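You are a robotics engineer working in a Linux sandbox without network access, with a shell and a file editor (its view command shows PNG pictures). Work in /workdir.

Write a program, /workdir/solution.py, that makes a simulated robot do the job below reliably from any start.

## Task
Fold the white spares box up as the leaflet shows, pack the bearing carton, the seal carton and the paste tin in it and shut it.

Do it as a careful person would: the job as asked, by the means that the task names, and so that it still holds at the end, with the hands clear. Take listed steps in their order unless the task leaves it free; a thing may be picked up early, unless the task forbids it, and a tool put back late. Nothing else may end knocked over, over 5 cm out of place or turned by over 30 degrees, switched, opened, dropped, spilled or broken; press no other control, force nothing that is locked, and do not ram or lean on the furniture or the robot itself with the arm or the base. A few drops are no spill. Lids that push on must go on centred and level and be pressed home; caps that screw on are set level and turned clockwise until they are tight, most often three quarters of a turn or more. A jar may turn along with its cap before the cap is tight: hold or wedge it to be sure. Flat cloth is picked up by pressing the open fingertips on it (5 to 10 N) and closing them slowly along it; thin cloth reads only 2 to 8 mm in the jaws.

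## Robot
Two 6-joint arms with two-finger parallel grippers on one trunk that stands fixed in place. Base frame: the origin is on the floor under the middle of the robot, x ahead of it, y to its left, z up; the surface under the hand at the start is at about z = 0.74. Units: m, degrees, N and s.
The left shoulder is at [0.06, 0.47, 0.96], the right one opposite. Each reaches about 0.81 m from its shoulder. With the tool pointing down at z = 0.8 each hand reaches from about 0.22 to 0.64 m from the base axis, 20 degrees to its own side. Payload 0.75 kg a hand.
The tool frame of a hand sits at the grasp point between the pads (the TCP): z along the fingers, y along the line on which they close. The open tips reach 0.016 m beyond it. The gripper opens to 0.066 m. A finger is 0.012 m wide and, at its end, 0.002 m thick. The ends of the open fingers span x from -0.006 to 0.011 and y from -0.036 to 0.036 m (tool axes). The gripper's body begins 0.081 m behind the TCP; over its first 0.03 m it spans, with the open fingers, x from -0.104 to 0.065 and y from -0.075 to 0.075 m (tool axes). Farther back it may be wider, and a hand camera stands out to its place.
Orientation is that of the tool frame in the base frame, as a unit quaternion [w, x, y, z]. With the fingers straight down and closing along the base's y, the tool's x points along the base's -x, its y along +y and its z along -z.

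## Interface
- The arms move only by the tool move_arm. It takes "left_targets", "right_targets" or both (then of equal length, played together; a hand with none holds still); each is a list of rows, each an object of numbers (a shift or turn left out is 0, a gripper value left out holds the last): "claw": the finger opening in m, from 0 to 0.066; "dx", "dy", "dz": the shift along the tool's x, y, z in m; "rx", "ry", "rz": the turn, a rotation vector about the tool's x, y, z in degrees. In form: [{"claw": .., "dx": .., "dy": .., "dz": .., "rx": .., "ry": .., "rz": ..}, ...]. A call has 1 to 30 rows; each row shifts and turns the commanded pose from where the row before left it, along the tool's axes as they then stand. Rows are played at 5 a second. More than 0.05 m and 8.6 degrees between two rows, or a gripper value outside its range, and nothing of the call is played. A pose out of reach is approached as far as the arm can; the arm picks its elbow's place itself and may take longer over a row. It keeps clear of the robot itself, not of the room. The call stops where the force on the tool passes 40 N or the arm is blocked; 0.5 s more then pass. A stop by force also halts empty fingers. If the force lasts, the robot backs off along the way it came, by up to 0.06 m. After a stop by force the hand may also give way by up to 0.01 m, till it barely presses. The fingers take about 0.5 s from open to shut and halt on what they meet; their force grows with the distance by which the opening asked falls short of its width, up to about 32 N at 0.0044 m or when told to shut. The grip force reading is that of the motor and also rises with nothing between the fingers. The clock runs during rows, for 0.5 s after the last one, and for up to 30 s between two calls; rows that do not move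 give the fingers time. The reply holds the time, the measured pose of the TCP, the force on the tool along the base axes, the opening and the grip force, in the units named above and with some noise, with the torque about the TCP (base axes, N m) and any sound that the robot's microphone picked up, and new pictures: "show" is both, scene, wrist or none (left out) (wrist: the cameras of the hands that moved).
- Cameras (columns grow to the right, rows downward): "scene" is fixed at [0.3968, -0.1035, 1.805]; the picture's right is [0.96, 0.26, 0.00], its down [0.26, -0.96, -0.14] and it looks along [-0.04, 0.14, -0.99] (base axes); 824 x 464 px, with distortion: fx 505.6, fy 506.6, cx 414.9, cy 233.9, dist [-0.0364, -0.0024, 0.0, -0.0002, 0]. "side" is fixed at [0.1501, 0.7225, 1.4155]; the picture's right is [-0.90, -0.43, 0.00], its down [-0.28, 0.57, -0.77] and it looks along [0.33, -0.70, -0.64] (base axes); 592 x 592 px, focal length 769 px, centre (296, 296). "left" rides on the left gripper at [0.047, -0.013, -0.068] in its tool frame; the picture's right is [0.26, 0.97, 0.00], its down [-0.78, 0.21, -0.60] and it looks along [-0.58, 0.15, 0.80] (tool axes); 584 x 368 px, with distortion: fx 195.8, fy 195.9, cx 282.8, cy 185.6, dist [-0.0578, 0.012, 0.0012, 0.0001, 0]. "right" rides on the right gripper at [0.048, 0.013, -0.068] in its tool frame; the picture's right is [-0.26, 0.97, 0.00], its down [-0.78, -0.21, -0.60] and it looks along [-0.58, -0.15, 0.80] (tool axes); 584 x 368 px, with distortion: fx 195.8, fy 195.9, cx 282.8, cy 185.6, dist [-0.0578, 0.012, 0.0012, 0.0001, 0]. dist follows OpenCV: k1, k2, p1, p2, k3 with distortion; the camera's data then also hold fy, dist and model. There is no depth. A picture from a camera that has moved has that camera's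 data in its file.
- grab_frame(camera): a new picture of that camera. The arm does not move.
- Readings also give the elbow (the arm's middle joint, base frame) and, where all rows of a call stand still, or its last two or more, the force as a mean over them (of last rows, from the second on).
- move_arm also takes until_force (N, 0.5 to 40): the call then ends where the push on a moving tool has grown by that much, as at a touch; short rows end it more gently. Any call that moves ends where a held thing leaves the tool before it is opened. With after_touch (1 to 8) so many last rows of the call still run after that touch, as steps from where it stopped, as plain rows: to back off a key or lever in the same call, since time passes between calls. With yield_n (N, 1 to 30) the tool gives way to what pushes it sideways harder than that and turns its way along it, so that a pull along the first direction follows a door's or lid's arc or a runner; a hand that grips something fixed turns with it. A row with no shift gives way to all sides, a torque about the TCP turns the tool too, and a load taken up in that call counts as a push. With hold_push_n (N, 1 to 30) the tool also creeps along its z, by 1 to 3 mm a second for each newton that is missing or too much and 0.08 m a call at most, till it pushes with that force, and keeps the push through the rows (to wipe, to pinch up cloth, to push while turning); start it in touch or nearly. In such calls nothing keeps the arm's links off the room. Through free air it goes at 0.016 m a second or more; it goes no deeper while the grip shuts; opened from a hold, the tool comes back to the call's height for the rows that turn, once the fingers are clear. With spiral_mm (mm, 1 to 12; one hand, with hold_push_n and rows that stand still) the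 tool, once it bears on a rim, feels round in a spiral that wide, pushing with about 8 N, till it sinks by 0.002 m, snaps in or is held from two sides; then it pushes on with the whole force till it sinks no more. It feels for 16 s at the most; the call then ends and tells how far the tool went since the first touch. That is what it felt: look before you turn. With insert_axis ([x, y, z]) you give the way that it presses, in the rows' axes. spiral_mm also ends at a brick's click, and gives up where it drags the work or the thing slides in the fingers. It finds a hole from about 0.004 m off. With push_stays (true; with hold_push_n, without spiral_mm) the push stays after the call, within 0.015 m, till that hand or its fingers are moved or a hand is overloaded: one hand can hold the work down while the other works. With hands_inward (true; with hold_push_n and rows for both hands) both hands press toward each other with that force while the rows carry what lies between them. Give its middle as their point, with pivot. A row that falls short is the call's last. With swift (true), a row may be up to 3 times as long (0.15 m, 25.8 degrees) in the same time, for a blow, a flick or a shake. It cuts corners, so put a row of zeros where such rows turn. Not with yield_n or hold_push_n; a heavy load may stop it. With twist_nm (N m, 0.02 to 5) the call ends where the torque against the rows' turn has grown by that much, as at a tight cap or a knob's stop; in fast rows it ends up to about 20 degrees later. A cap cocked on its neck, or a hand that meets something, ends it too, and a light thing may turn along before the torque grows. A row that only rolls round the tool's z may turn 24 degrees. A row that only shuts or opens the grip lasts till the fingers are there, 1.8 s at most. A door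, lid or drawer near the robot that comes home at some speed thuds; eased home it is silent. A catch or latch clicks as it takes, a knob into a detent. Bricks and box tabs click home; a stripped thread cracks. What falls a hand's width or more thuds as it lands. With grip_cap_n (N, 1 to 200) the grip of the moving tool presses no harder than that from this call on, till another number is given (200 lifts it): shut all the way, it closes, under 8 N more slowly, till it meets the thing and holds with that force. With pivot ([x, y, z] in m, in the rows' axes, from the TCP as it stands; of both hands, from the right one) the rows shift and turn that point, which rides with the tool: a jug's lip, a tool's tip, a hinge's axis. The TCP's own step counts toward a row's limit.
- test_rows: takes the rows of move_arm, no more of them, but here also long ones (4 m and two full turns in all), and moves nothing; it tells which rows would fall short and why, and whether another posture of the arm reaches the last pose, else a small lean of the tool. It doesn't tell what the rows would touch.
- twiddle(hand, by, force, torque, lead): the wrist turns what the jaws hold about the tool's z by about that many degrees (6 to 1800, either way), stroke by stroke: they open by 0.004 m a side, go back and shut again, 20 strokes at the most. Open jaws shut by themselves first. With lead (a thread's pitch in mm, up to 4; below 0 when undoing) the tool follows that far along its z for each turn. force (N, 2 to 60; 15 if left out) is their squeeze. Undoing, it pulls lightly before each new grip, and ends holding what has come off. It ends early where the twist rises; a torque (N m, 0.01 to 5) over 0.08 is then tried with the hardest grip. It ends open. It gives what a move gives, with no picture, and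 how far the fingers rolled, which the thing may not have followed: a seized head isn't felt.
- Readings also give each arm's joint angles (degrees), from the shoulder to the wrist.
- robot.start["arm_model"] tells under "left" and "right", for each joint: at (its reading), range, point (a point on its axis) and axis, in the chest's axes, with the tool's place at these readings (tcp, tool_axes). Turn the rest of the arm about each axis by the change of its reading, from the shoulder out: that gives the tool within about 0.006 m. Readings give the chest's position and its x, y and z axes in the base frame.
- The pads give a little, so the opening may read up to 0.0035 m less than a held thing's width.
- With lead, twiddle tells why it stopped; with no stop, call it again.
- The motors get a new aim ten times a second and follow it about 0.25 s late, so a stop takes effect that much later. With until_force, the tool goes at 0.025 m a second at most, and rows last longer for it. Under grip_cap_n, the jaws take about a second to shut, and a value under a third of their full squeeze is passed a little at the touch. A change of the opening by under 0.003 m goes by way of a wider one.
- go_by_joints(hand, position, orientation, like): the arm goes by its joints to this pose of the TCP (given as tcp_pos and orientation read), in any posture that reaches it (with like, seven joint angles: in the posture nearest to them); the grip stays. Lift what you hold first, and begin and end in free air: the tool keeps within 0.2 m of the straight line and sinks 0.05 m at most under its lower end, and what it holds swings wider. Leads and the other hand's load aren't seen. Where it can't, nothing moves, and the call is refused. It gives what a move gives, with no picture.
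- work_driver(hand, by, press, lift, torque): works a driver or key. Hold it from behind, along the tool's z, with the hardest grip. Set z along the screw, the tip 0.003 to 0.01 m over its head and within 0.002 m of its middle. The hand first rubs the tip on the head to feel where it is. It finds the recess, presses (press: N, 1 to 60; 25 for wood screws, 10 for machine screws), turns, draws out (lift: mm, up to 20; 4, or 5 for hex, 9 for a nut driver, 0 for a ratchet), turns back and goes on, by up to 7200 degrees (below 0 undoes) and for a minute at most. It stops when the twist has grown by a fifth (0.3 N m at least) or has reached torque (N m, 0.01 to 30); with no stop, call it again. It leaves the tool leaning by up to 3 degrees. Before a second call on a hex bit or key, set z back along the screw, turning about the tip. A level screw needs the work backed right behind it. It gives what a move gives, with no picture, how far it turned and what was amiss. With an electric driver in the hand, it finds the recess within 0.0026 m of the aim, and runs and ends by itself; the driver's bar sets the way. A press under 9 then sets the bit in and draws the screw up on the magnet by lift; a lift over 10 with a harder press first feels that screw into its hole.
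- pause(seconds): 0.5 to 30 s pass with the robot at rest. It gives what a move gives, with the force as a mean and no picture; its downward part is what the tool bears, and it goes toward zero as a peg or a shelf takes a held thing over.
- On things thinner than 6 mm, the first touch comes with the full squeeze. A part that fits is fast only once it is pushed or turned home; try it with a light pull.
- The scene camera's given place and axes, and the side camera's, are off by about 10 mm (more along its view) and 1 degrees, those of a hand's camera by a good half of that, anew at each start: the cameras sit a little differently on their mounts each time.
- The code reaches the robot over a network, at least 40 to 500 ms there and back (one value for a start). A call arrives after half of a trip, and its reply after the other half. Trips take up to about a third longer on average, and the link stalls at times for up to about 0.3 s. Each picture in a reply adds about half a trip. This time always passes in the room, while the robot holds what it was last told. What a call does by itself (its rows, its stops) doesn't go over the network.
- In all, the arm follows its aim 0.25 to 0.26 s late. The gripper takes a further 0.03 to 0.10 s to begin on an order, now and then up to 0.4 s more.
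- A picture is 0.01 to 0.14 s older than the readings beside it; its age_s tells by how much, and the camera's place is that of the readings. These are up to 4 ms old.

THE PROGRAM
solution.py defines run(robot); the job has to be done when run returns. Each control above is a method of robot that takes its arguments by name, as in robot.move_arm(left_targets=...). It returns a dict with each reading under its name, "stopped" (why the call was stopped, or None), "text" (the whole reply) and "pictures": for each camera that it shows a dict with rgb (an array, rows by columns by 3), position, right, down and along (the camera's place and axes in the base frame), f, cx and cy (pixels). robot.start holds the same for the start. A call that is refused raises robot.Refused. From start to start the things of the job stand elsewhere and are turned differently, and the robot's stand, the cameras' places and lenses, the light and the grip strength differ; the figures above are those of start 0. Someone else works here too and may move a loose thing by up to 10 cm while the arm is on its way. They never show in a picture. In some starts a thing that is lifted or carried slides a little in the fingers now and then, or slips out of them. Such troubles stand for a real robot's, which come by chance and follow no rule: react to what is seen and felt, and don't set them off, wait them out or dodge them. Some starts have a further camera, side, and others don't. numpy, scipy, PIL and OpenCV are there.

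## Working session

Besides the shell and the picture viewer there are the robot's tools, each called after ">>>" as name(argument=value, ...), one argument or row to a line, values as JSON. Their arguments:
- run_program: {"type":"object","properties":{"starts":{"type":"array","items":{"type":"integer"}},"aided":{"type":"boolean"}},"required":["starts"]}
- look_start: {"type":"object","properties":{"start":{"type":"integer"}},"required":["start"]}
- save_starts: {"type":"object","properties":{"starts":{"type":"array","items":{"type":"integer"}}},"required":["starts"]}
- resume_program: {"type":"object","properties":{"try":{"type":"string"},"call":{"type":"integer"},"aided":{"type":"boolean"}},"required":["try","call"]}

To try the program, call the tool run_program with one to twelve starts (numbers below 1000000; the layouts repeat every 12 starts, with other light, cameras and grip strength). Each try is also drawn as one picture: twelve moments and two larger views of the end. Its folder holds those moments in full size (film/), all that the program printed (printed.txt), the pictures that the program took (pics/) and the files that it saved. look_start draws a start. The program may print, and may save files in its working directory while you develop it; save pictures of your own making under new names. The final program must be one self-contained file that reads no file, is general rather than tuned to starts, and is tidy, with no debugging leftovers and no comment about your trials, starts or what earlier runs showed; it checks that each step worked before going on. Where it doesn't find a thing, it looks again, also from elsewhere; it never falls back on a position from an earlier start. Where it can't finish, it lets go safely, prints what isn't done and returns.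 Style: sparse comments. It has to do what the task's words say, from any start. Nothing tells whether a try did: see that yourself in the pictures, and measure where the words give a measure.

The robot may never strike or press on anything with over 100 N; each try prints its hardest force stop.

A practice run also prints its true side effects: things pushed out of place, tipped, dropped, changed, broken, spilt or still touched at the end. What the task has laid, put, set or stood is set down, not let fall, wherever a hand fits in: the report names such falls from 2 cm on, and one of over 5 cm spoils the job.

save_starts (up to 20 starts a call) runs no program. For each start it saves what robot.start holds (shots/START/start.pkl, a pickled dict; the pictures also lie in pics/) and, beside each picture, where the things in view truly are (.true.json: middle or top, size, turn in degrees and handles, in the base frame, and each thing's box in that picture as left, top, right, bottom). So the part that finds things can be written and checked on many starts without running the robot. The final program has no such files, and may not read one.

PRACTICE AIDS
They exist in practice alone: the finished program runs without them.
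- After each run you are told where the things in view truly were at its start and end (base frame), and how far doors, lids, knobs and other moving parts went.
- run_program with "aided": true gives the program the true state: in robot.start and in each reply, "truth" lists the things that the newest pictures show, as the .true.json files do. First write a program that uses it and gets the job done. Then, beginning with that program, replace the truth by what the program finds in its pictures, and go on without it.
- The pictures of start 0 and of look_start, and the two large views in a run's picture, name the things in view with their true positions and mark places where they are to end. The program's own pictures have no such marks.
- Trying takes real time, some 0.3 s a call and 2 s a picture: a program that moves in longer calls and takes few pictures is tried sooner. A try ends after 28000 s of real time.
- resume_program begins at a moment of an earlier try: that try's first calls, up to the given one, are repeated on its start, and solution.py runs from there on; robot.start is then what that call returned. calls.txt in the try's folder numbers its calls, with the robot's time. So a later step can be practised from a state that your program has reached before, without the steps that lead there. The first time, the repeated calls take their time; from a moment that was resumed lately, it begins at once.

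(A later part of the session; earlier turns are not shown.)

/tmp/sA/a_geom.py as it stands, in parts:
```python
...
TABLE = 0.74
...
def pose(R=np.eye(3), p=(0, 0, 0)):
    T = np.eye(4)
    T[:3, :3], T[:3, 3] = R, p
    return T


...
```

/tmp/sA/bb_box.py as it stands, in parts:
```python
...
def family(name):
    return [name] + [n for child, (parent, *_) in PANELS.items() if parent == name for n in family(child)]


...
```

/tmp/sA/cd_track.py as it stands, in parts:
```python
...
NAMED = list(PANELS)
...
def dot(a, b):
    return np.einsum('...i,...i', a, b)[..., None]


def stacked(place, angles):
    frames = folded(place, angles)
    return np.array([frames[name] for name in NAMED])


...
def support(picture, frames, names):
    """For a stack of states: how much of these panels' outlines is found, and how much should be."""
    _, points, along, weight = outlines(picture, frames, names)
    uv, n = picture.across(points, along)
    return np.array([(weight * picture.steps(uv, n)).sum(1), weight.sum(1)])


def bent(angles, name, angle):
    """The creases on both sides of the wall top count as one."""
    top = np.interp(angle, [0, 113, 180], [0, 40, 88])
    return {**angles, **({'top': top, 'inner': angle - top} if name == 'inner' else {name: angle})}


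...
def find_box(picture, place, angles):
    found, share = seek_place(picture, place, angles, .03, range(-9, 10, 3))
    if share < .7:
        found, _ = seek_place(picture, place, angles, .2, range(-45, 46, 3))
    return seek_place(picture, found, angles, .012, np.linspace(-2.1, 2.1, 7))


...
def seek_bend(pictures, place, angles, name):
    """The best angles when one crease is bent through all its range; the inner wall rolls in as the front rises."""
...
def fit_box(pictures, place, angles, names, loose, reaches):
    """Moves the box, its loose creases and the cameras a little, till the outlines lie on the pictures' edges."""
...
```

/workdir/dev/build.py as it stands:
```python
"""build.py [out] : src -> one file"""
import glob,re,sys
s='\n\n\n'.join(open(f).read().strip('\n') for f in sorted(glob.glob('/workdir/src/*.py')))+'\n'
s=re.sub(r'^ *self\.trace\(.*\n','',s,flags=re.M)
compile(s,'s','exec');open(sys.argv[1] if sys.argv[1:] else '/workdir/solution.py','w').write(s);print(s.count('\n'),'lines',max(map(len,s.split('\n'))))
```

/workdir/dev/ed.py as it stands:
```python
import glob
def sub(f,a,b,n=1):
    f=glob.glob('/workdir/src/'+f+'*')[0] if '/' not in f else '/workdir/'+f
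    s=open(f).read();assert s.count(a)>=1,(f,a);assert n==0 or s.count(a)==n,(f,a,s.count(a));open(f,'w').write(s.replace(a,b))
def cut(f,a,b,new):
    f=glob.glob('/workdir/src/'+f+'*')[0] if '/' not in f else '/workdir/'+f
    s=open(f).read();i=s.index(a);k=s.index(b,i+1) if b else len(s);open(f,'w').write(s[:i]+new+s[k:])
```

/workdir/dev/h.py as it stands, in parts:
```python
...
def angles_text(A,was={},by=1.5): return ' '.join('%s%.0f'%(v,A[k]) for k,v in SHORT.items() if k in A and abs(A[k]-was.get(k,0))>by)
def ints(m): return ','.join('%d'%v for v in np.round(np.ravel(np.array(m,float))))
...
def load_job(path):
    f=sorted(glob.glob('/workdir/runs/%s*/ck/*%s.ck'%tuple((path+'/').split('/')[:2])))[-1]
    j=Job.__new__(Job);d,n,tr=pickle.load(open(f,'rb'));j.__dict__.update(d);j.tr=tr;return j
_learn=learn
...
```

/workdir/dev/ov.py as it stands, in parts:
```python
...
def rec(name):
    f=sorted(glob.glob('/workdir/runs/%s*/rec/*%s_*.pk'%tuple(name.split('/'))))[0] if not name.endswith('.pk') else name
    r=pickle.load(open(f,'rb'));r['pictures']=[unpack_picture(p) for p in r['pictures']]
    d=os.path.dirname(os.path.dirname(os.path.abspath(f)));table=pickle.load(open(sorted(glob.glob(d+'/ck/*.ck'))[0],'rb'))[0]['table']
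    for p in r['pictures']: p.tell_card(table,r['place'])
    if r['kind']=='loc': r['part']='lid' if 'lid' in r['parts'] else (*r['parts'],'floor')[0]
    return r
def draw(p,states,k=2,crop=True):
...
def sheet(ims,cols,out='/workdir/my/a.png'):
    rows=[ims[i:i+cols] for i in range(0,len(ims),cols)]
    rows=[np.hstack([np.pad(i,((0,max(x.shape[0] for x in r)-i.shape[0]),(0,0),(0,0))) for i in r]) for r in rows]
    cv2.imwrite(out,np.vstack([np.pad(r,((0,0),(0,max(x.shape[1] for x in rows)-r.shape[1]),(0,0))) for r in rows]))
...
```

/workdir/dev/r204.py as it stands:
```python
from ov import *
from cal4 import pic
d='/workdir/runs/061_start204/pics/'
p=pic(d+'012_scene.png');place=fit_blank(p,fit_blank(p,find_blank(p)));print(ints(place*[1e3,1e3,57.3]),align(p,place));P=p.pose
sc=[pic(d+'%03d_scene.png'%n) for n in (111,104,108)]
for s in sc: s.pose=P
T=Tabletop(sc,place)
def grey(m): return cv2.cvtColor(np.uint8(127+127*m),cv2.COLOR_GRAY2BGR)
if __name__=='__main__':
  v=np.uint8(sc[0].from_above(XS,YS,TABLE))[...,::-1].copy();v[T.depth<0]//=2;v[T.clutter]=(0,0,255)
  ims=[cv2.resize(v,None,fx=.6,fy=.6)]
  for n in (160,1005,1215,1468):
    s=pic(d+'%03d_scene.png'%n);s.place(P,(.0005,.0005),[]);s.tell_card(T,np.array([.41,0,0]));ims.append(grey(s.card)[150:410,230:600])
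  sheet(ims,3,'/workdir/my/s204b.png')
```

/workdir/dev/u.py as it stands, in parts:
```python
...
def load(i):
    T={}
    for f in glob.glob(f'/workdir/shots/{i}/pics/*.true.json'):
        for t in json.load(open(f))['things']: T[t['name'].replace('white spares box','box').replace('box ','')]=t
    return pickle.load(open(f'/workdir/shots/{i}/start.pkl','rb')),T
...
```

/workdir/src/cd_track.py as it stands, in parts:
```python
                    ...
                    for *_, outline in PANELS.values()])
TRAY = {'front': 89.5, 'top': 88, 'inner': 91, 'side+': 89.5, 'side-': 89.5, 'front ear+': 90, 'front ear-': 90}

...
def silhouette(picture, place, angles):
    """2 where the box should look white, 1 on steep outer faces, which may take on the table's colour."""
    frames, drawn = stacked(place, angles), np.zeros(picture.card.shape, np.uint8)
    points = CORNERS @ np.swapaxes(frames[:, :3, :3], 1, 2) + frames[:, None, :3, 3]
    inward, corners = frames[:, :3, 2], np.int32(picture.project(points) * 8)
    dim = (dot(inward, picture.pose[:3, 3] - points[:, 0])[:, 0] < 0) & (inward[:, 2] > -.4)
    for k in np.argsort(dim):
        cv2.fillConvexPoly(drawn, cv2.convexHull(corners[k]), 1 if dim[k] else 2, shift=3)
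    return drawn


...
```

```bash
cd /workdir && dev/py - <<'EOF'
from ed import *
sub('cd_','''    dim = (dot(inward, picture.pose[:3, 3] - points[:, 0])[:, 0] < 0) & (inward[:, 2] > -.4)
''','''    facing = dot(inward, picture.pose[:3, 3] - points[:, 0])[:, 0] < 0
    dim = OUTER & facing & (inward[:, 2] > -.4) & (points[..., 2].max(1) < TABLE + .06)
''')
sub('cd_','''"""2 where the box should look white, 1 on steep outer faces, which may take on the table's colour."""''','''"""2 where the box should look white, 1 on low, steep outer faces, which may take on the table's colour."""''')
sub('cd_','''TRAY = {''','''OUTER = np.isin(NAMED, ['side+', 'side-', 'front', 'back', 'wing+', 'wing-', 'tuck'])
TRAY = {''')
EOF
dev/py - <<'EOF'
from ov import *
o,n=(pickle.load(open(f,'rb')) for f in('/tmp/eo.pk','/tmp/eB.pk'))
k='050_start62/rec/0558_loc.pk';print(o[k],n[k])
r=rec('/workdir/runs/'+k);ps=r['pictures'];print(len(ps),angles_text(r['angles']),ints((r['place']-r['true_place'])*[1e3,1e3,57.3]))
e=lambda p:ints((p-r['true_place'])*[1e3,1e3,57.3])
pl,_=find_box(ps[0],r['place'],r['angles']);print(e(pl))
pl,_=fit_box(ps,pl,r['angles'],[n for n in NAMED if n not in family('front')],{},(6,4));print(e(pl))
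an=seek_bend(ps,pl,r['angles'],'front');print(angles_text(an))
for a in range(70,91,2):
    s=bent(bent(r['angles'],'front',a),'inner',np.interp(a,[5,50,86],[20,113,179]))
    f,so=sum(support(p,stacked(pl,s)[None],family('front')) for p in ps)[:,0];print(a,'%.1f %.1f %.1f'%(f,so,f-.47*so))
sheet([draw(p,[(pl,an)],2) for p in ps],2,'/workdir/my/s62.png')
print([ (k[:12],'%.2f/%d'%n[k][5]) for k in n if n[k][0]=='front' and n[k][3]>80][:60])
EOF
```

```text
('front', array([ 0.3, -0.1,  0.1]), 0.0, 89.5, np.float32(0.8324398), (np.float64(0.8405656872163485), np.float64(20.26303913448414))) ('front', array([-1.8,  1.7,  0.4]), np.float64(-11.862126032046476), 89.5, np.float32(0.8699037), (np.float64(0.3482971205981394), np.float64(27.179082760531138)))
2 Sn82 Sf89 Efn92 Eff91 Ebn93 Ebf90 F90 T85 I94 -1,0,1
-2,2,1
-1,2,0
Sn82 Sf89 Efn92 Eff91 Ebn93 Ebf90 F80 T79 I88
70 1.3 27.4 -11.5
72 6.1 30.3 -8.1
74 9.0 27.4 -3.9
76 9.2 25.9 -3.0
78 9.9 26.9 -2.7
80 9.8 25.1 -2.0
82 9.4 30.1 -4.7
84 5.9 25.8 -6.3
86 6.1 26.7 -6.5
88 8.5 26.3 -3.8
90 7.1 19.7 -2.1
[('060_start167', '0.45/15'), ('060_start167', '0.65/27'), ('060_start167', '0.88/13'), ('060_start168', '0.51/23'), ('060_start168', '0.43/23'), ('060_start169', '0.55/28'), ('060_start169', '0.70/29'), ('060_start170', '0.54/18'), ('060_start170', '0.85/18'), ('060_start171', '0.55/18'), ('060_start171', '0.44/17'), ('060_start171', '0.51/29'), ('060_start174', '0.29/17'), ('060_start174', '0.55/27'), ('060_start174', '0.23/18'), ('060_start174', '0.53/28'), ('060_start175', '0.33/17'), ('060_start175', '0.58/27'), ('060_start175', '0.47/21'), ('060_start176', '0.39/14'), ('060_start176', '0.39/15'), ('060_start176', '0.52/29'), ('060_start179', '0.49/23'), ('060_start179', '0.56/22'), ('060_start188', '0.41/18'), ('060_start188',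 '0.38/19'), ('060_start188', '0.63/33'), ('060_start191', '0.93/21'), ('060_start191', '0.57/20'), ('060_start200', '0.83/16'), ('060_start200', '0.62/16'), ('057_start104', '0.47/18'), ('057_start116', '0.95/20'), ('057_start116', '0.00/16'), ('057_start116', '0.12/29'), ('057_start116', '0.12/40'), ('057_start119', '0.53/23'), ('057_start119', '0.39/17'), ('057_start119', '0.38/32'), ('057_start128', '0.51/19'), ('057_start128', '0.52/20'), ('057_start140', '0.42/16'), ('057_start140', '0.82/30'), ('057_start140', '0.17/18'), ('057_start140', '0.28/32'), ('057_start140', '0.21/43'), ('057_start143', '0.50/23'), ('057_start143', '0.39/21'), ('057_start143', '0.51/35'), ('057_start152', '0.52/18'), ('057_start152', '0.53/18'), ('057_start152', '0.61/31'), ('057_start155', '0.39/19'), ('057_start155', '0.46/34'), ('057_start164', '0.46/17'), ('057_start164', '0.43/31'), ('057_start164', '0.31/18'), ('057_start164', '0.46/32'), ('056_start104', '0.47/18'), ('056_start104', '0.48/18')]
```

```bash
cd /workdir && sed -i 's/j.__dict__.update(d);j.tr=tr;return j/j.__dict__.update(d);j.tr=tr;[i.__dict__.setdefault("grasps_tried",[]) for i in j.items];return j/' dev/h.py && timeout 500 dev/dryall 060 167 168 2>&1 | tail -6 | cut -c1-300; dev/py dev/r204b.py | sed 's/Sn.*I91//'; python3 dev/build.py && cp solution.py dev/solution_062.py && cp -r src src_062; grep -n grasps_tried solution.py
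```

```text
== 167
5 bearing R 501,20,209 368,-614,209 32 60;35 seal R 369,-54,212 272,-646,212 8 50;104 slide R 390,-160,-26;457 slide R 425,-130,-10;628 tin R 633,-160,0 419,-165,260 24 72;655 seal R 272,-646,212 389,-110,170 8 73;684 bearing R 368,-614,209 465,-121,170 0 73;DONE n=826 t=1684 real=26 cpu=26;
== 168
48 slide R 405,-35,3;114 slide L 382,-25,3;264 slide L 405,-25,3;555 tin L 337,238,0 407,-61,243 24 72;583 seal L 561,345,210 364,-8,183 8 73;612 bearing L 416,276,332 436,-2,93 16 73;DONE n=756 t=1534 real=32 cpu=32;
353,-22,-2 0.9173076923076923
(1043, 1037) 400,19,2  Wn93 Wf93 K64 0.71 ['0.58/190', '0.71/225']
(1406, 1403) 393,-12,-1  B93 L88 Wn93 Wf93 K88 0.74 ['0.89/8', '0.90/9']
(1468, 1465) 394,-9,-2  B93 L89 Wn93 Wf93 K88 0.75 ['0.88/7', '0.90/9']
(1625, 1622) 391,6,-7  B91 L89 Wn93 Wf93 K88 0.81 ['0.88/9', '0.93/14']
2319 lines 120
732:        self.grasps_tried = []
1895:                failures = sum(norm(R - earlier) < .7 for earlier in item.grasps_tried)
1952:        item.grasps_tried.append(grasp.pose[:3, :3])
1973:        self.carrying, item.place, item.grasps_tried = None, goal, []
```

>>> run_program(
  starts=[216,217,218,219,220,221,222,223,224,225,226,227],
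)

```text
start 216: the program ran to its end; ended at 2090 s after 1030 calls; force stops 1, the hardest at 40 N; side effects: none; picture: runs/062_start216/film.png
truly, at the start (base frame, m): white spares box middle [0.364, -0.027, 0.741], turned 179.0 degrees; bearing carton middle [0.414, 0.277, 0.749], turned -27.0 degrees; white spares box inside top [0.364, -0.029, 0.743], turned 179.0 degrees; seal carton middle [0.561, 0.343, 0.749], turned -151.0 degrees; paste tin middle [0.335, 0.239, 0.749], turned -33.0 degrees; white spares box right side middle [0.252, -0.025, 0.741], turned to 0.0 degrees (shut 90.0, open 0.0); white spares box right back ear middle [0.25, -0.131, 0.741], turned to 0.0 degrees (shut 90.0, open 0.0); white spares box back wall middle [0.362, -0.134, 0.741], turned to -0.0 degrees (shut 90.0, open 0.0); white spares box inner wall middle [0.368, 0.138, 0.741], turned to -0.0 degrees (shut 90.0, open 0.0); white spares box right front ear middle [0.254, 0.083, 0.741], turned to -0.0 degrees (shut 90.0, open 0.0); white spares box wall top middle [0.367, 0.109, 0.741], turned to -0.0 degrees (shut 90.0, open 0.0); white spares box front wall middle [0.366, 0.08, 0.741], turned to -0.0 degrees (shut 90.0, open 0.0); white spares box right lid wing middle [0.258, -0.237, 0.741], turned to 0.0 degrees (shut 90.0, open 0.0); white spares box left side middle [0.476, -0.029, 0.741], turned to 0.0 degrees (shut 90.0, open 0.0); white spares box lid middle [0.36, -0.236, 0.741], turned to 0.0 degrees (shut 90.0, open 0.0); white spares box left back ear middle [0.474, -0.136, 0.741], turned to 0.0 degrees (shut 90.0, open 0.0)
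truly, at the end (base frame, m): white spares box middle [0.409, 0.003, 0.741], turned -179.0 degrees; bearing carton middle [0.442, 0.027, 0.752], turned -178.0 degrees; white spares box inside top [0.409, 0.001, 0.743], turned -179.0 degrees; seal carton middle [0.373, 0.024, 0.752], turned -180.0 degrees; paste tin middle [0.409, -0.032, 0.752], turned -122.0 degrees; push cap middle [0.35, -0.555, 0.746], turned -90.0 degrees; push cap middle [0.44, -0.555, 0.746], turned -90.0 degrees; axle nut middle [0.395, -0.615, 0.747], turned -90.0 degrees; bumper roller middle [0.305, -0.63, 0.749], turned -90.0 degrees; sealed bearing middle [0.395, -0.69, 0.744], turned -90.0 degrees; drive wheel middle [0.51, -0.65, 0.761], turned -90.0 degrees; axle spacer middle [0.305, -0.705, 0.744], turned -90.0 degrees; white spares box wall top middle [0.408, 0.081, 0.793], turned to 86.1 degrees (shut 90.0, open 0.0); white spares box right front ear middle [0.351, 0.08, 0.767], turned to 89.6 degrees (shut 90.0, open 0.0)
truly, parts that move: white spares box right side turns from 90 (shut) to 0 (open) degrees: 0 at the start, 0 to 161.3 on the way, 89.8 at the end; white spares box right back ear turns from 90 (shut) to 0 (open) degrees: 0 at the start, -78.9 to 165.6 on the way, 91 at the end; white spares box back wall turns from 90 (shut) to 0 (open) degrees: -0 at the start, -1.4 to 90.5 on the way, 89.7 at the end; white spares box inner wall turns from 90 (shut) to 0 (open) degrees: -0 at the start, -0.1 to 131.3 on the way, 93 at the end; white spares box right front ear turns from 90 (shut) to 0 (open) degrees: -0 at the start, -78.8 to 165.6 on the way, 89.6 at the end; white spares box wall top turns from 90 (shut) to 0 (open) degrees: -0 at the start, -0.4 to 89.2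 on the way, 86.1 at the end; white spares box front wall turns from 90 (shut) to 0 (open) degrees: -0 at the start, -6.3 to 90.7 on the way, 89.5 at the end; white spares box right lid wing turns from 90 (shut) to 0 (open) degrees: 0 at the start, 0 to 161.7 on the way, 90 at the end

start 217: the program ran to its end; ended at 1808 s after 933 calls; force stops 0; side effects: none; picture: runs/062_start217/film.png
truly, at the start (base frame, m): white spares box middle [0.471, -0.048, 0.741], turned 180.0 degrees; bearing carton middle [0.398, 0.26, 0.749], turned -40.0 degrees; white spares box inside top [0.471, -0.05, 0.743], turned 180.0 degrees; seal carton middle [0.528, 0.232, 0.749], turned -94.0 degrees; paste tin middle [0.629, 0.236, 0.749], turned 45.0 degrees; white spares box right side middle [0.359, -0.047, 0.741], turned to 0.0 degrees (shut 90.0, open 0.0); white spares box right back ear middle [0.358, -0.154, 0.741], turned to 0.0 degrees (shut 90.0, open 0.0); white spares box right front ear middle [0.36, 0.06, 0.741], turned to -0.0 degrees (shut 90.0, open 0.0); white spares box back wall middle [0.47, -0.155, 0.741], turned to -0.0 degrees (shut 90.0, open 0.0); white spares box right lid wing middle [0.368, -0.26, 0.741], turned to 0.0 degrees (shut 90.0, open 0.0); white spares box front wall middle [0.472, 0.059, 0.741], turned to -0.0 degrees (shut 90.0, open 0.0); white spares box wall top middle [0.472, 0.088, 0.741], turned to -0.0 degrees (shut 90.0, open 0.0); white spares box inner wall middle [0.472, 0.116, 0.741], turned to -0.0 degrees (shut 90.0, open 0.0); white spares box lid middle [0.469, -0.257, 0.741], turned to 0.0 degrees (shut 90.0, open 0.0); white spares box left side middle [0.583, -0.049, 0.741], turned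 to 0.0 degrees (shut 90.0, open 0.0); white spares box left back ear middle [0.582, -0.156, 0.741], turned to 0.0 degrees (shut 90.0, open 0.0)
truly, at the end (base frame, m): white spares box middle [0.418, 0.008, 0.741], turned -179.0 degrees; bearing carton middle [0.454, 0.033, 0.752], turned -177.0 degrees; white spares box inside top [0.418, 0.006, 0.743], turned -179.0 degrees; seal carton middle [0.38, 0.025, 0.752], turned -179.0 degrees; paste tin middle [0.42, -0.029, 0.752], turned 17.0 degrees; push cap middle [0.4, -0.555, 0.746], turned -90.0 degrees; bumper roller middle [0.355, -0.63, 0.749], turned -90.0 degrees; push cap middle [0.49, -0.555, 0.746], turned -90.0 degrees; axle nut middle [0.445, -0.615, 0.747], turned -90.0 degrees; axle spacer middle [0.355, -0.705, 0.744], turned -90.0 degrees; sealed bearing middle [0.445, -0.69, 0.744], turned -90.0 degrees; drive wheel middle [0.56, -0.65, 0.761], turned -90.0 degrees; white spares box wall top middle [0.416, 0.086, 0.792], turned to 90.6 degrees (shut 90.0, open 0.0); white spares box right front ear middle [0.359, 0.085, 0.767], turned to 89.6 degrees (shut 90.0, open 0.0); white spares box front wall middle [0.416, 0.09, 0.767], turned to 89.5 degrees (shut 90.0, open 0.0)
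truly, parts that move: white spares box right side turns from 90 (shut) to 0 (open) degrees: 0 at the start, 0 to 161.8 on the way, 90.7 at the end; white spares box right back ear turns from 90 (shut) to 0 (open) degrees: 0 at the start, -78.8 to 166 on the way, 90 at the end; white spares box right front ear turns from 90 (shut) to 0 (open) degrees: -0 at the start, -78.1 to 165.9 on the way, 89.6 at the end; white spares box back wall turns from 90 (shut) to 0 (open) degrees: -0 at the start, -1.1 to 90.5 on the way, 87.7 at the end; white spares box right lid wing turns from 90 (shut) to 0 (open) degrees: 0 at the start, 0 to 165.5 on the way, 91.2 at the end; white spares box front wall turns from 90 (shut) to 0 (open) degrees: -0 at the start, -4.3 to 90.7 on the way, 89.5 at the end; white spares box wall top turns from 90 (shut) to 0 (open) degrees: -0 at the start, -0.4 to 93.7 on the way, 90.6 at the end; white spares box inner wall turns from 90 (shut) to 0 (open) degrees: -0 at the start, -0 to 137.4 on the way, 88.6 at the end

start 218: the program ran to its end; ended at 1976 s after 1056 calls; force stops 1, the hardest at 40 N; side effects: none; picture: runs/062_start218/film.png
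truly, at the start (base frame, m): white spares box middle [0.374, -0.029, 0.741], turned -174.0 degrees; bearing carton middle [0.389, 0.273, 0.749], turned 165.0 degrees; white spares box inside top [0.374, -0.031, 0.743], turned -174.0 degrees; seal carton middle [0.638, 0.282, 0.749], turned 22.0 degrees; paste tin middle [0.286, 0.217, 0.749], turned -175.0 degrees; white spares box right side middle [0.262, -0.04, 0.741], turned to 0.0 degrees (shut 90.0, open 0.0); white spares box right front ear middle [0.252, 0.067, 0.741], turned to -0.0 degrees (shut 90.0, open 0.0); white spares box inner wall middle [0.358, 0.135, 0.741], turned to -0.0 degrees (shut 90.0, open 0.0); white spares box front wall middle [0.363, 0.077, 0.741], turned to -0.0 degrees (shut 90.0, open 0.0); white spares box wall top middle [0.36, 0.106, 0.741], turned to -0.0 degrees (shut 90.0, open 0.0); white spares box right back ear middle [0.273, -0.147, 0.741], turned to 0.0 degrees (shut 90.0, open 0.0); white spares box back wall middle [0.385, -0.136, 0.741], turned to -0.0 degrees (shut 90.0, open 0.0); white spares box left front ear middle [0.475, 0.089, 0.741], turned to -0.0 degrees (shut 90.0, open 0.0); white spares box left side middle [0.485, -0.018, 0.741], turned to 0.0 degrees (shut 90.0, open 0.0); white spares box left back ear middle [0.496, -0.124, 0.741], turned to 0.0 degrees (shut 90.0, open 0.0); white spares box right lid wing middle [0.294, -0.251, 0.741], turned to 0.0 degrees (shut 90.0, open 0.0)
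truly, at the end (base frame, m): white spares box middle [0.412, 0.011, 0.741], turned -179.0 degrees; bearing carton middle [0.447, 0.033, 0.752], turned 1.0 degrees; white spares box inside top [0.412, 0.009, 0.743], turned -179.0 degrees; seal carton middle [0.373, 0.028, 0.752], turned 1.0 degrees; paste tin middle [0.412, -0.028, 0.752], turned -54.0 degrees; push cap middle [0.35, -0.555, 0.746], turned -90.0 degrees; push cap middle [0.44, -0.555, 0.746], turned -90.0 degrees; axle nut middle [0.395, -0.615, 0.747], turned -90.0 degrees; bumper roller middle [0.305, -0.63, 0.749], turned -90.0 degrees; sealed bearing middle [0.395, -0.69, 0.744], turned -90.0 degrees; drive wheel middle [0.51, -0.65, 0.761], turned -90.0 degrees; axle spacer middle [0.305, -0.705, 0.744], turned -90.0 degrees; white spares box wall top middle [0.41, 0.089, 0.793], turned to 89.7 degrees (shut 90.0, open 0.0); white spares box right front ear middle [0.353, 0.088, 0.767], turned to 89.6 degrees (shut 90.0, open 0.0); white spares box front wall middle [0.41, 0.093, 0.767], turned to 89.4 degrees (shut 90.0, open 0.0); small idler gear middle [0.315, -0.795, 0.746], turned -90.0 degrees
truly, parts that move: white spares box right side turns from 90 (shut) to 0 (open) degrees: 0 at the start, 0 to 161.5 on the way, 89.5 at the end; white spares box right front ear turns from 90 (shut) to 0 (open) degrees: -0 at the start, -78.5 to 166.7 on the way, 89.6 at the end; white spares box inner wall turns from 90 (shut) to 0 (open) degrees: -0 at the start, -0.1 to 110.1 on the way, 89.5 at the end; white spares box front wall turns from 90 (shut) to 0 (open) degrees: -0 at the start, -2 to 90.5 on the way, 89.4 at the end; white spares box wall top turns from 90 (shut) to 0 (open) degrees: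 -0 at the start, -0.4 to 93.5 on the way, 89.7 at the end; white spares box right back ear turns from 90 (shut) to 0 (open) degrees: 0 at the start, -78.8 to 166.8 on the way, 89.6 at the end; white spares box back wall turns from 90 (shut) to 0 (open) degrees: -0 at the start, -1.3 to 90.5 on the way, 90 at the end; white spares box left front ear turns from 90 (shut) to 0 (open) degrees: -0 at the start, -78.9 to 165.4 on the way, 89.6 at the end

start 219: the program ran to its end; ended at 2155 s after 941 calls; force stops 0; side effects: none; picture: runs/062_start219/film.png
truly, at the start (base frame, m): white spares box middle [0.447, -0.062, 0.741], turned 164.0 degrees; bearing carton middle [0.562, 0.274, 0.749], turned 118.0 degrees; white spares box inside top [0.446, -0.064, 0.743], turned 164.0 degrees; seal carton middle [0.468, 0.205, 0.749], turned 175.0 degrees; paste tin middle [0.324, 0.279, 0.749], turned 82.0 degrees; white spares box right side middle [0.339, -0.031, 0.741], turned to 0.0 degrees (shut 90.0, open 0.0); white spares box right back ear middle [0.309, -0.133, 0.741], turned to 0.0 degrees (shut 90.0, open 0.0); white spares box back wall middle [0.416, -0.165, 0.741], turned to -0.0 degrees (shut 90.0, open 0.0); white spares box right front ear middle [0.37, 0.073, 0.741], turned to -0.0 degrees (shut 90.0, open 0.0); white spares box right lid wing middle [0.289, -0.237, 0.741], turned to 0.0 degrees (shut 90.0, open 0.0); white spares box front wall middle [0.477, 0.041, 0.741], turned to -0.0 degrees (shut 90.0, open 0.0); white spares box lid middle [0.387, -0.263, 0.741], turned to 0.0 degrees (shut 90.0, open 0.0); white spares box wall top middle [0.485, 0.068, 0.741], turned to -0.0 degrees (shut 90.0, open 0.0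); white spares box left side middle [0.554, -0.094, 0.741], turned to 0.0 degrees (shut 90.0, open 0.0); white spares box left back ear middle [0.524, -0.196, 0.741], turned to 0.0 degrees (shut 90.0, open 0.0); white spares box inner wall middle [0.493, 0.096, 0.741], turned to -0.0 degrees (shut 90.0, open 0.0)
truly, at the end (base frame, m): white spares box middle [0.408, 0.006, 0.741], turned -176.0 degrees; bearing carton middle [0.446, 0.032, 0.752], turned -176.0 degrees; white spares box inside top [0.408, 0.005, 0.743], turned -176.0 degrees; seal carton middle [0.366, 0.024, 0.752], turned -176.0 degrees; paste tin middle [0.411, -0.026, 0.752], turned -34.0 degrees; push cap middle [0.4, -0.505, 0.746], turned -90.0 degrees; bumper roller middle [0.355, -0.58, 0.749], turned -90.0 degrees; axle nut middle [0.445, -0.565, 0.747], turned -90.0 degrees; push cap middle [0.49, -0.505, 0.746], turned -90.0 degrees; axle spacer middle [0.355, -0.655, 0.744], turned -90.0 degrees; sealed bearing middle [0.445, -0.64, 0.744], turned -90.0 degrees; drive wheel middle [0.56, -0.6, 0.761], turned -90.0 degrees; small idler gear middle [0.365, -0.745, 0.746], turned -90.0 degrees; white spares box wall top middle [0.402, 0.085, 0.793], turned to 86.3 degrees (shut 90.0, open 0.0)
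truly, parts that move: white spares box right side turns from 90 (shut) to 0 (open) degrees: 0 at the start, 0 to 158.5 on the way, 89.5 at the end; white spares box right back ear turns from 90 (shut) to 0 (open) degrees: 0 at the start, -67.3 to 165.8 on the way, 89.6 at the end; white spares box back wall turns from 90 (shut) to 0 (open) degrees: -0 at the start, -1.4 to 90.5 on the way, 89.9 at the end; white spares box right front ear turns from 90 (shut) to 0 (open) degrees: -0 at the start, -67.4 to 165.5 on the way, 89.6 at the end; white spares box right lid wing turns from 90 (shut) to 0 (open) degrees: 0 at the start, 0 to 162.5 on the way, 91.6 at the end; white spares box front wall turns from 90 (shut) to 0 (open) degrees: -0 at the start, -7.1 to 91.1 on the way, 89.4 at the end; white spares box lid turns from 90 (shut) to 0 (open) degrees: 0 at the start, -0.4 to 92.5 on the way, 92.5 at the end; white spares box wall top turns from 90 (shut) to 0 (open) degrees: -0 at the start, -0.3 to 88.5 on the way, 86.3 at the end

start 220: the program ran to its end; ended at 2302 s after 1006 calls; force stops 3, the hardest at 40 N; side effects: none; picture: runs/062_start220/film.png
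truly, at the start (base frame, m): white spares box middle [0.407, -0.038, 0.741], turned -168.0 degrees; bearing carton middle [0.426, 0.224, 0.749], turned -112.0 degrees; white spares box inside top [0.408, -0.04, 0.743], turned -168.0 degrees; seal carton middle [0.584, 0.336, 0.749], turned 152.0 degrees; paste tin middle [0.33, 0.27, 0.749], turned -89.0 degrees; white spares box right side middle [0.297, -0.061, 0.741], turned to 0.0 degrees (shut 90.0, open 0.0); white spares box right front ear middle [0.276, 0.044, 0.741], turned to -0.0 degrees (shut 90.0, open 0.0); white spares box front wall middle [0.385, 0.067, 0.741], turned to -0.0 degrees (shut 90.0, open 0.0); white spares box wall top middle [0.379, 0.095, 0.741], turned to -0.0 degrees (shut 90.0, open 0.0); white spares box right back ear middle [0.319, -0.165, 0.741], turned to 0.0 degrees (shut 90.0, open 0.0); white spares box inner wall middle [0.374, 0.123, 0.741], turned to -0.0 degrees (shut 90.0, open 0.0); white spares box back wall middle [0.429, -0.143, 0.741], turned to -0.0 degrees (shut 90.0, open 0.0); white spares box left side middle [0.517, -0.015, 0.741], turned to 0.0 degrees (shut 90.0, open 0.0); white spares box left front ear middle [0.495, 0.09, 0.741], turned to -0.0 degrees (shut 90.0, open 0.0); white spares box right lid wing middle [0.351, -0.267, 0.741], turned to 0.0 degrees (shut 90.0, open 0.0); white spares box left back ear middle [0.539, -0.119, 0.741], turned to 0.0 degrees (shut 90.0, open 0.0)
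truly, at the end (base frame, m): white spares box middle [0.41, -0.032, 0.741], turned -179.0 degrees; bearing carton middle [0.448, -0.003, 0.752], turned -179.0 degrees; white spares box inside top [0.41, -0.033, 0.743], turned -179.0 degrees; seal carton middle [0.373, -0.011, 0.752], turned 180.0 degrees; paste tin middle [0.41, -0.066, 0.752], turned -178.0 degrees; push cap middle [0.4, -0.555, 0.746], turned -90.0 degrees; bumper roller middle [0.355, -0.63, 0.749], turned -90.0 degrees; push cap middle [0.49, -0.555, 0.746], turned -90.0 degrees; axle nut middle [0.445, -0.615, 0.747], turned -90.0 degrees; axle spacer middle [0.355, -0.705, 0.744], turned -90.0 degrees; sealed bearing middle [0.445, -0.69, 0.744], turned -90.0 degrees; drive wheel middle [0.56, -0.65, 0.761], turned -90.0 degrees; white spares box right back ear middle [0.353, -0.111, 0.767], turned to 89.5 degrees (shut 90.0, open 0.0); white spares box back wall middle [0.411, -0.114, 0.767], turned to 87.6 degrees (shut 90.0, open 0.0); white spares box left back ear middle [0.469, -0.109, 0.767], turned to 89.7 degrees (shut 90.0, open 0.0)
truly, parts that move: white spares box right side turns from 90 (shut) to 0 (open) degrees: 0 at the start, 0 to 161.7 on the way, 89.6 at the end; white spares box right front ear turns from 90 (shut) to 0 (open) degrees: -0 at the start, -78.9 to 165.3 on the way, 89.6 at the end; white spares box front wall turns from 90 (shut) to 0 (open) degrees: -0 at the start, -3.3 to 90.5 on the way, 89.5 at the end; white spares box wall top turns from 90 (shut) to 0 (open) degrees: -0 at the start, -0.4 to 94 on the way, 92.5 at the end; white spares box right back ear turns from 90 (shut) to 0 (open) degrees: 0 at the start, -78.9 to 166.9 on the way, 89.5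 at the end; white spares box inner wall turns from 90 (shut) to 0 (open) degrees: -0 at the start, -0 to 111.5 on the way, 86.7 at the end; white spares box back wall turns from 90 (shut) to 0 (open) degrees: -0 at the start, -1.3 to 90.5 on the way, 87.6 at the end; white spares box left side turns from 90 (shut) to 0 (open) degrees: 0 at the start, 0 to 159.4 on the way, 89.8 at the end

start 221: the program ran to its end; ended at 1943 s after 1008 calls; force stops 1, the hardest at 40 N; side effects: none; picture: runs/062_start221/film.png
truly, at the start (base frame, m): white spares box middle [0.406, 0.002, 0.741], turned -156.0 degrees; bearing carton middle [0.323, 0.289, 0.749], turned -151.0 degrees; white spares box inside top [0.407, 0.001, 0.743], turned -156.0 degrees; seal carton middle [0.601, 0.276, 0.749], turned -10.0 degrees; paste tin middle [0.501, 0.266, 0.749], turned -122.0 degrees; white spares box right side middle [0.303, -0.043, 0.741], turned to 0.0 degrees (shut 90.0, open 0.0); white spares box right back ear middle [0.346, -0.14, 0.741], turned to 0.0 degrees (shut 90.0, open 0.0); white spares box right front ear middle [0.26, 0.056, 0.741], turned to -0.0 degrees (shut 90.0, open 0.0); white spares box back wall middle [0.449, -0.096, 0.741], turned to -0.0 degrees (shut 90.0, open 0.0); white spares box front wall middle [0.363, 0.101, 0.741], turned to -0.0 degrees (shut 90.0, open 0.0); white spares box wall top middle [0.352, 0.127, 0.741], turned to -0.0 degrees (shut 90.0, open 0.0); white spares box right lid wing middle [0.398, -0.233, 0.741], turned to 0.0 degrees (shut 90.0, open 0.0); white spares box inner wall middle [0.34, 0.153, 0.741], turned to -0.0 degrees (shut 90.0, open 0.0); white spares box lid middle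 [0.49, -0.19, 0.741], turned to 0.0 degrees (shut 90.0, open 0.0); white spares box left side middle [0.509, 0.047, 0.741], turned to 0.0 degrees (shut 90.0, open 0.0); white spares box left front ear middle [0.466, 0.146, 0.741], turned to -0.0 degrees (shut 90.0, open 0.0)
truly, at the end (base frame, m): white spares box middle [0.415, -0.002, 0.741], turned -180.0 degrees; bearing carton middle [0.443, 0.025, 0.752], turned -180.0 degrees; white spares box inside top [0.415, -0.004, 0.743], turned -180.0 degrees; seal carton middle [0.377, 0.02, 0.752], turned 0.0 degrees; paste tin middle [0.414, -0.036, 0.752], turned 148.0 degrees; push cap middle [0.4, -0.505, 0.746], turned -90.0 degrees; bumper roller middle [0.355, -0.58, 0.749], turned -90.0 degrees; axle nut middle [0.445, -0.565, 0.747], turned -90.0 degrees; push cap middle [0.49, -0.505, 0.746], turned -90.0 degrees; axle spacer middle [0.355, -0.655, 0.744], turned -90.0 degrees; sealed bearing middle [0.445, -0.64, 0.744], turned -90.0 degrees; drive wheel middle [0.56, -0.6, 0.761], turned -90.0 degrees; small idler gear middle [0.365, -0.745, 0.746], turned -90.0 degrees; white spares box wall top middle [0.414, 0.076, 0.793], turned to 85.2 degrees (shut 90.0, open 0.0)
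truly, parts that move: white spares box right side turns from 90 (shut) to 0 (open) degrees: 0 at the start, 0 to 162 on the way, 89.6 at the end; white spares box right back ear turns from 90 (shut) to 0 (open) degrees: 0 at the start, -78.9 to 165.2 on the way, 89.5 at the end; white spares box right front ear turns from 90 (shut) to 0 (open) degrees: -0 at the start, -78.9 to 165.7 on the way, 89.6 at the end; white spares box back wall turns from 90 (shut) to 0 (open) degrees: -0 at the start, -1.4 to 90.5 on the way, 89 at the end; white spares box front wall turns from 90 (shut) to 0 (open) degrees: -0 at the start, -2.5 to 90.7 on the way, 89.5 at the end; white spares box wall top turns from 90 (shut) to 0 (open) degrees: -0 at the start, -0.3 to 87.8 on the way, 85.2 at the end; white spares box right lid wing turns from 90 (shut) to 0 (open) degrees: 0 at the start, 0 to 166.9 on the way, 95.1 at the end; white spares box inner wall turns from 90 (shut) to 0 (open) degrees: -0 at the start, -0 to 121.1 on the way, 94 at the end

start 222: the program ran to its end; ended at 1940 s after 964 calls; force stops 0; side effects: none; picture: runs/062_start222/film.png
truly, at the start (base frame, m): white spares box middle [0.383, -0.05, 0.741], turned -168.0 degrees; bearing carton middle [0.432, 0.352, 0.749], turned 94.0 degrees; white spares box inside top [0.383, -0.052, 0.743], turned -168.0 degrees; seal carton middle [0.556, 0.231, 0.749], turned -24.0 degrees; paste tin middle [0.382, 0.265, 0.749], turned -14.0 degrees; white spares box right side middle [0.273, -0.074, 0.741], turned to 0.0 degrees (shut 90.0, open 0.0); white spares box back wall middle [0.406, -0.155, 0.741], turned to -0.0 degrees (shut 90.0, open 0.0); white spares box front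 wall middle [0.36, 0.055, 0.741], turned to -0.0 degrees (shut 90.0, open 0.0); white spares box right back ear middle [0.296, -0.178, 0.741], turned to 0.0 degrees (shut 90.0, open 0.0); white spares box right front ear middle [0.25, 0.031, 0.741], turned to -0.0 degrees (shut 90.0, open 0.0); white spares box wall top middle [0.354, 0.083, 0.741], turned to -0.0 degrees (shut 90.0, open 0.0); white spares box left side middle [0.492, -0.026, 0.741], turned to 0.0 degrees (shut 90.0, open 0.0); white spares box inner wall middle [0.348, 0.111, 0.741], turned to -0.0 degrees (shut 90.0, open 0.0); white spares box left back ear middle [0.515, -0.13, 0.741], turned to 0.0 degrees (shut 90.0, open 0.0); white spares box left front ear middle [0.469, 0.079, 0.741], turned to -0.0 degrees (shut 90.0, open 0.0); white spares box lid middle [0.428, -0.254, 0.741], turned to 0.0 degrees (shut 90.0, open 0.0)
truly, at the end (base frame, m): white spares box middle [0.409, 0.019, 0.741], turned -177.0 degrees; bearing carton middle [0.446, 0.045, 0.752], turned -178.0 degrees; white spares box inside top [0.409, 0.017, 0.743], turned -177.0 degrees; seal carton middle [0.362, 0.034, 0.752], turned 2.0 degrees; push cap middle [0.35, -0.555, 0.746], turned -90.0 degrees; push cap middle [0.44, -0.555, 0.746], turned -90.0 degrees; axle nut middle [0.395, -0.615, 0.747], turned -90.0 degrees; bumper roller middle [0.305, -0.63, 0.749], turned -90.0 degrees; sealed bearing middle [0.395, -0.69, 0.744], turned -90.0 degrees; drive wheel middle [0.51, -0.65, 0.761], turned -90.0 degrees; axle spacer middle [0.305, -0.705, 0.744], turned -90.0 degrees; white spares box wall top middle [0.405, 0.097, 0.792], turned to 90.8 degrees (shut 90.0, open 0.0); white spares box front wall middle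 [0.405, 0.101, 0.767], turned to 89.4 degrees (shut 90.0, open 0.0); white spares box right front ear middle [0.348, 0.095, 0.767], turned to 89.6 degrees (shut 90.0, open 0.0); white spares box inner wall middle [0.405, 0.094, 0.767], turned to 88.4 degrees (shut 90.0, open 0.0); white spares box lid flap middle [0.405, 0.089, 0.769], turned to 86.5 degrees (shut 90.0, open 0.0)
truly, parts that move: white spares box right side turns from 90 (shut) to 0 (open) degrees: 0 at the start, 0 to 162 on the way, 90.7 at the end; white spares box back wall turns from 90 (shut) to 0 (open) degrees: -0 at the start, -1.3 to 91.2 on the way, 87.6 at the end; white spares box front wall turns from 90 (shut) to 0 (open) degrees: -0 at the start, -3 to 90.5 on the way, 89.4 at the end; white spares box right back ear turns from 90 (shut) to 0 (open) degrees: 0 at the start, -78.9 to 165.4 on the way, 89.6 at the end; white spares box right front ear turns from 90 (shut) to 0 (open) degrees: -0 at the start, -78.8 to 165.1 on the way, 89.6 at the end; white spares box wall top turns from 90 (shut) to 0 (open) degrees: -0 at the start, -0.4 to 93.9 on the way, 90.8 at the end; white spares box left side turns from 90 (shut) to 0 (open) degrees: 0 at the start, 0 to 159.7 on the way, 89.5 at the end; white spares box inner wall turns from 90 (shut) to 0 (open) degrees: -0 at the start, -0 to 122.5 on the way, 88.4 at the end

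start 223: the program ran to its end; ended at 2013 s after 1070 calls; force stops 2, the hardest at 40 N; side effects: none; picture: runs/062_start223/film.png
truly, at the start (base frame, m): white spares box middle [0.36, -0.042, 0.741], turned -151.0 degrees; bearing carton middle [0.335, 0.283, 0.749], turned 103.0 degrees; white spares box inside top [0.361, -0.043, 0.743], turned -151.0 degrees; seal carton middle [0.437, 0.229, 0.749], turned -161.0 degrees; paste tin middle [0.528, 0.245, 0.749], turned 68.0 degrees; white spares box right side middle [0.262, -0.097, 0.741], turned to 0.0 degrees (shut 90.0, open 0.0); white spares box right front ear middle [0.209, -0.003, 0.741], turned to -0.0 degrees (shut 90.0, open 0.0); white spares box front wall middle [0.307, 0.052, 0.741], turned to -0.0 degrees (shut 90.0, open 0.0); white spares box right back ear middle [0.315, -0.19, 0.741], turned to 0.0 degrees (shut 90.0, open 0.0); white spares box wall top middle [0.293, 0.077, 0.741], turned to -0.0 degrees (shut 90.0, open 0.0); white spares box back wall middle [0.412, -0.135, 0.741], turned to -0.0 degrees (shut 90.0, open 0.0); white spares box inner wall middle [0.279, 0.102, 0.741], turned to -0.0 degrees (shut 90.0, open 0.0); white spares box left side middle [0.457, 0.013, 0.741], turned to 0.0 degrees (shut 90.0, open 0.0); white spares box left front ear middle [0.405, 0.107, 0.741], turned to -0.0 degrees (shut 90.0, open 0.0); white spares box left back ear middle [0.51, -0.08, 0.741], turned to 0.0 degrees (shut 90.0, open 0.0); white spares box right lid wing middle [0.376, -0.277, 0.741], turned to 0.0 degrees (shut 90.0, open 0.0)
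truly, at the end (base frame, m): white spares box middle [0.412, -0.017, 0.741], turned -180.0 degrees; bearing carton middle [0.448, 0.001, 0.752], turned -89.0 degrees; white spares box inside top [0.412, -0.018, 0.743], turned -180.0 degrees; seal carton middle [0.375, 0.006, 0.752], turned -179.0 degrees; paste tin middle [0.411, -0.052, 0.752], turned -21.0 degrees; push cap middle [0.3, -0.555, 0.746], turned -90.0 degrees; push cap middle [0.39, -0.555, 0.746], turned -90.0 degrees; axle nut middle [0.345, -0.615, 0.747], turned -90.0 degrees; bumper roller middle [0.255, -0.63, 0.749], turned -90.0 degrees; drive wheel middle [0.46, -0.65, 0.761], turned -90.0 degrees; sealed bearing middle [0.345, -0.69, 0.744], turned -90.0 degrees; axle spacer middle [0.255, -0.705, 0.744], turned -90.0 degrees; white spares box right back ear middle [0.354, -0.095, 0.767], turned to 90.0 degrees (shut 90.0, open 0.0); white spares box back wall middle [0.412, -0.099, 0.767], turned to 87.7 degrees (shut 90.0, open 0.0)
truly, parts that move: white spares box right side turns from 90 (shut) to 0 (open) degrees: 0 at the start, 0 to 161.8 on the way, 90.9 at the end; white spares box right front ear turns from 90 (shut) to 0 (open) degrees: -0 at the start, -78.9 to 164.7 on the way, 89.6 at the end; white spares box front wall turns from 90 (shut) to 0 (open) degrees: -0 at the start, -4.4 to 90.5 on the way, 89.4 at the end; white spares box right back ear turns from 90 (shut) to 0 (open) degrees: 0 at the start, -78.9 to 165.3 on the way, 90 at the end; white spares box wall top turns from 90 (shut) to 0 (open) degrees: -0 at the start, -0.4 to 97.8 on the way, 89.1 at the end; white spares box back wall turns from 90 (shut) to 0 (open) degrees: -0 at the start, -1.3 to 90.5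 on the way, 87.7 at the end; white spares box inner wall turns from 90 (shut) to 0 (open) degrees: -0 at the start, -0.1 to 109.3 on the way, 90.1 at the end; white spares box left side turns from 90 (shut) to 0 (open) degrees: 0 at the start, 0 to 161.9 on the way, 89.9 at the end

start 224: the program ran to its end; ended at 2415 s after 1204 calls; force stops 3, the hardest at 40 N; side effects: none; picture: runs/062_start224/film.png
truly, at the start (base frame, m): white spares box middle [0.392, -0.271, 0.741], turned 146.0 degrees; bearing carton middle [0.469, 0.014, 0.749], turned -126.0 degrees; white spares box inside top [0.391, -0.273, 0.743], turned 146.0 degrees; seal carton middle [0.519, -0.046, 0.749], turned -6.0 degrees; paste tin middle [0.382, -0.023, 0.749], turned 176.0 degrees; white spares box front wall middle [0.452, -0.182, 0.741], turned to -0.0 degrees (shut 90.0, open 0.0); white spares box left side middle [0.485, -0.334, 0.741], turned to 0.0 degrees (shut 90.0, open 0.0); white spares box back wall middle [0.332, -0.36, 0.741], turned to -0.0 degrees (shut 90.0, open 0.0); white spares box right side middle [0.299, -0.209, 0.741], turned to 0.0 degrees (shut 90.0, open 0.0); white spares box wall top middle [0.468, -0.158, 0.741], turned to -0.0 degrees (shut 90.0, open 0.0); white spares box left front ear middle [0.545, -0.245, 0.741], turned to -0.0 degrees (shut 90.0, open 0.0); white spares box inner wall middle [0.484, -0.135, 0.741], turned to -0.0 degrees (shut 90.0, open 0.0); white spares box left back ear middle [0.425, -0.422, 0.741], turned to 0.0 degrees (shut 90.0, open 0.0); white spares box right front ear middle [0.359, -0.119, 0.741], turned to -0.0 degrees (shut 90.0, open 0.0); white spares box right back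 ear middle [0.24, -0.297, 0.741], turned to 0.0 degrees (shut 90.0, open 0.0); white spares box lid middle [0.275, -0.445, 0.741], turned to 0.0 degrees (shut 90.0, open 0.0)
truly, at the end (base frame, m): white spares box middle [0.426, -0.109, 0.741], turned 171.0 degrees; bearing carton middle [0.467, -0.098, 0.752], turned 171.0 degrees; white spares box inside top [0.426, -0.111, 0.743], turned 171.0 degrees; seal carton middle [0.391, -0.081, 0.752], turned -10.0 degrees; paste tin middle [0.422, -0.142, 0.752], turned 76.0 degrees; box leaflet middle [0.508, -0.552, 0.873], turned -131.0 degrees; white spares box back wall middle [0.414, -0.191, 0.767], turned to 87.7 degrees (shut 90.0, open 0.0); white spares box right back ear middle [0.357, -0.178, 0.767], turned to 90.0 degrees (shut 90.0, open 0.0); white spares box left back ear middle [0.472, -0.195, 0.767], turned to 90.0 degrees (shut 90.0, open 0.0); white spares box lid middle [0.425, -0.116, 0.789], turned to 94.7 degrees (shut 90.0, open 0.0); white spares box right lid wing middle [0.345, -0.102, 0.769], turned to 92.6 degrees (shut 90.0, open 0.0); white spares box right side middle [0.34, -0.096, 0.767], turned to 89.7 degrees (shut 90.0, open 0.0); white spares box left lid wing middle [0.506, -0.126, 0.769], turned to 92.5 degrees (shut 90.0, open 0.0)
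truly, parts that move: white spares box front wall turns from 90 (shut) to 0 (open) degrees: -0 at the start, -7.4 to 90.8 on the way, 89.4 at the end; white spares box left side turns from 90 (shut) to 0 (open) degrees: 0 at the start, 0 to 160.5 on the way, 89.7 at the end; white spares box back wall turns from 90 (shut) to 0 (open) degrees: -0 at the start, -1.9 to 90.5 on the way, 87.7 at the end; white spares box right side turns from 90 (shut) to 0 (open) degrees: 0 at the start, 0 to 158 on the way, 89.7 at the end; white spares box wall top turns from 90 (shut) to 0 (open) degrees: -0 at the start, -0.2 to 92 on the way, 90 at the end; white spares box left front ear turns from 90 (shut) to 0 (open) degrees: -0 at the start, -75 to 164.1 on the way, 89.6 at the end; white spares box inner wall turns from 90 (shut) to 0 (open) degrees: -0 at the start, -0.1 to 121.1 on the way, 89.2 at the end; white spares box left back ear turns from 90 (shut) to 0 (open) degrees: 0 at the start, -75 to 166.1 on the way, 90 at the end

start 225: the program ran to its end; ended at 1832 s after 977 calls; force stops 1, the hardest at 40 N; side effects: none; picture: runs/062_start225/film.png
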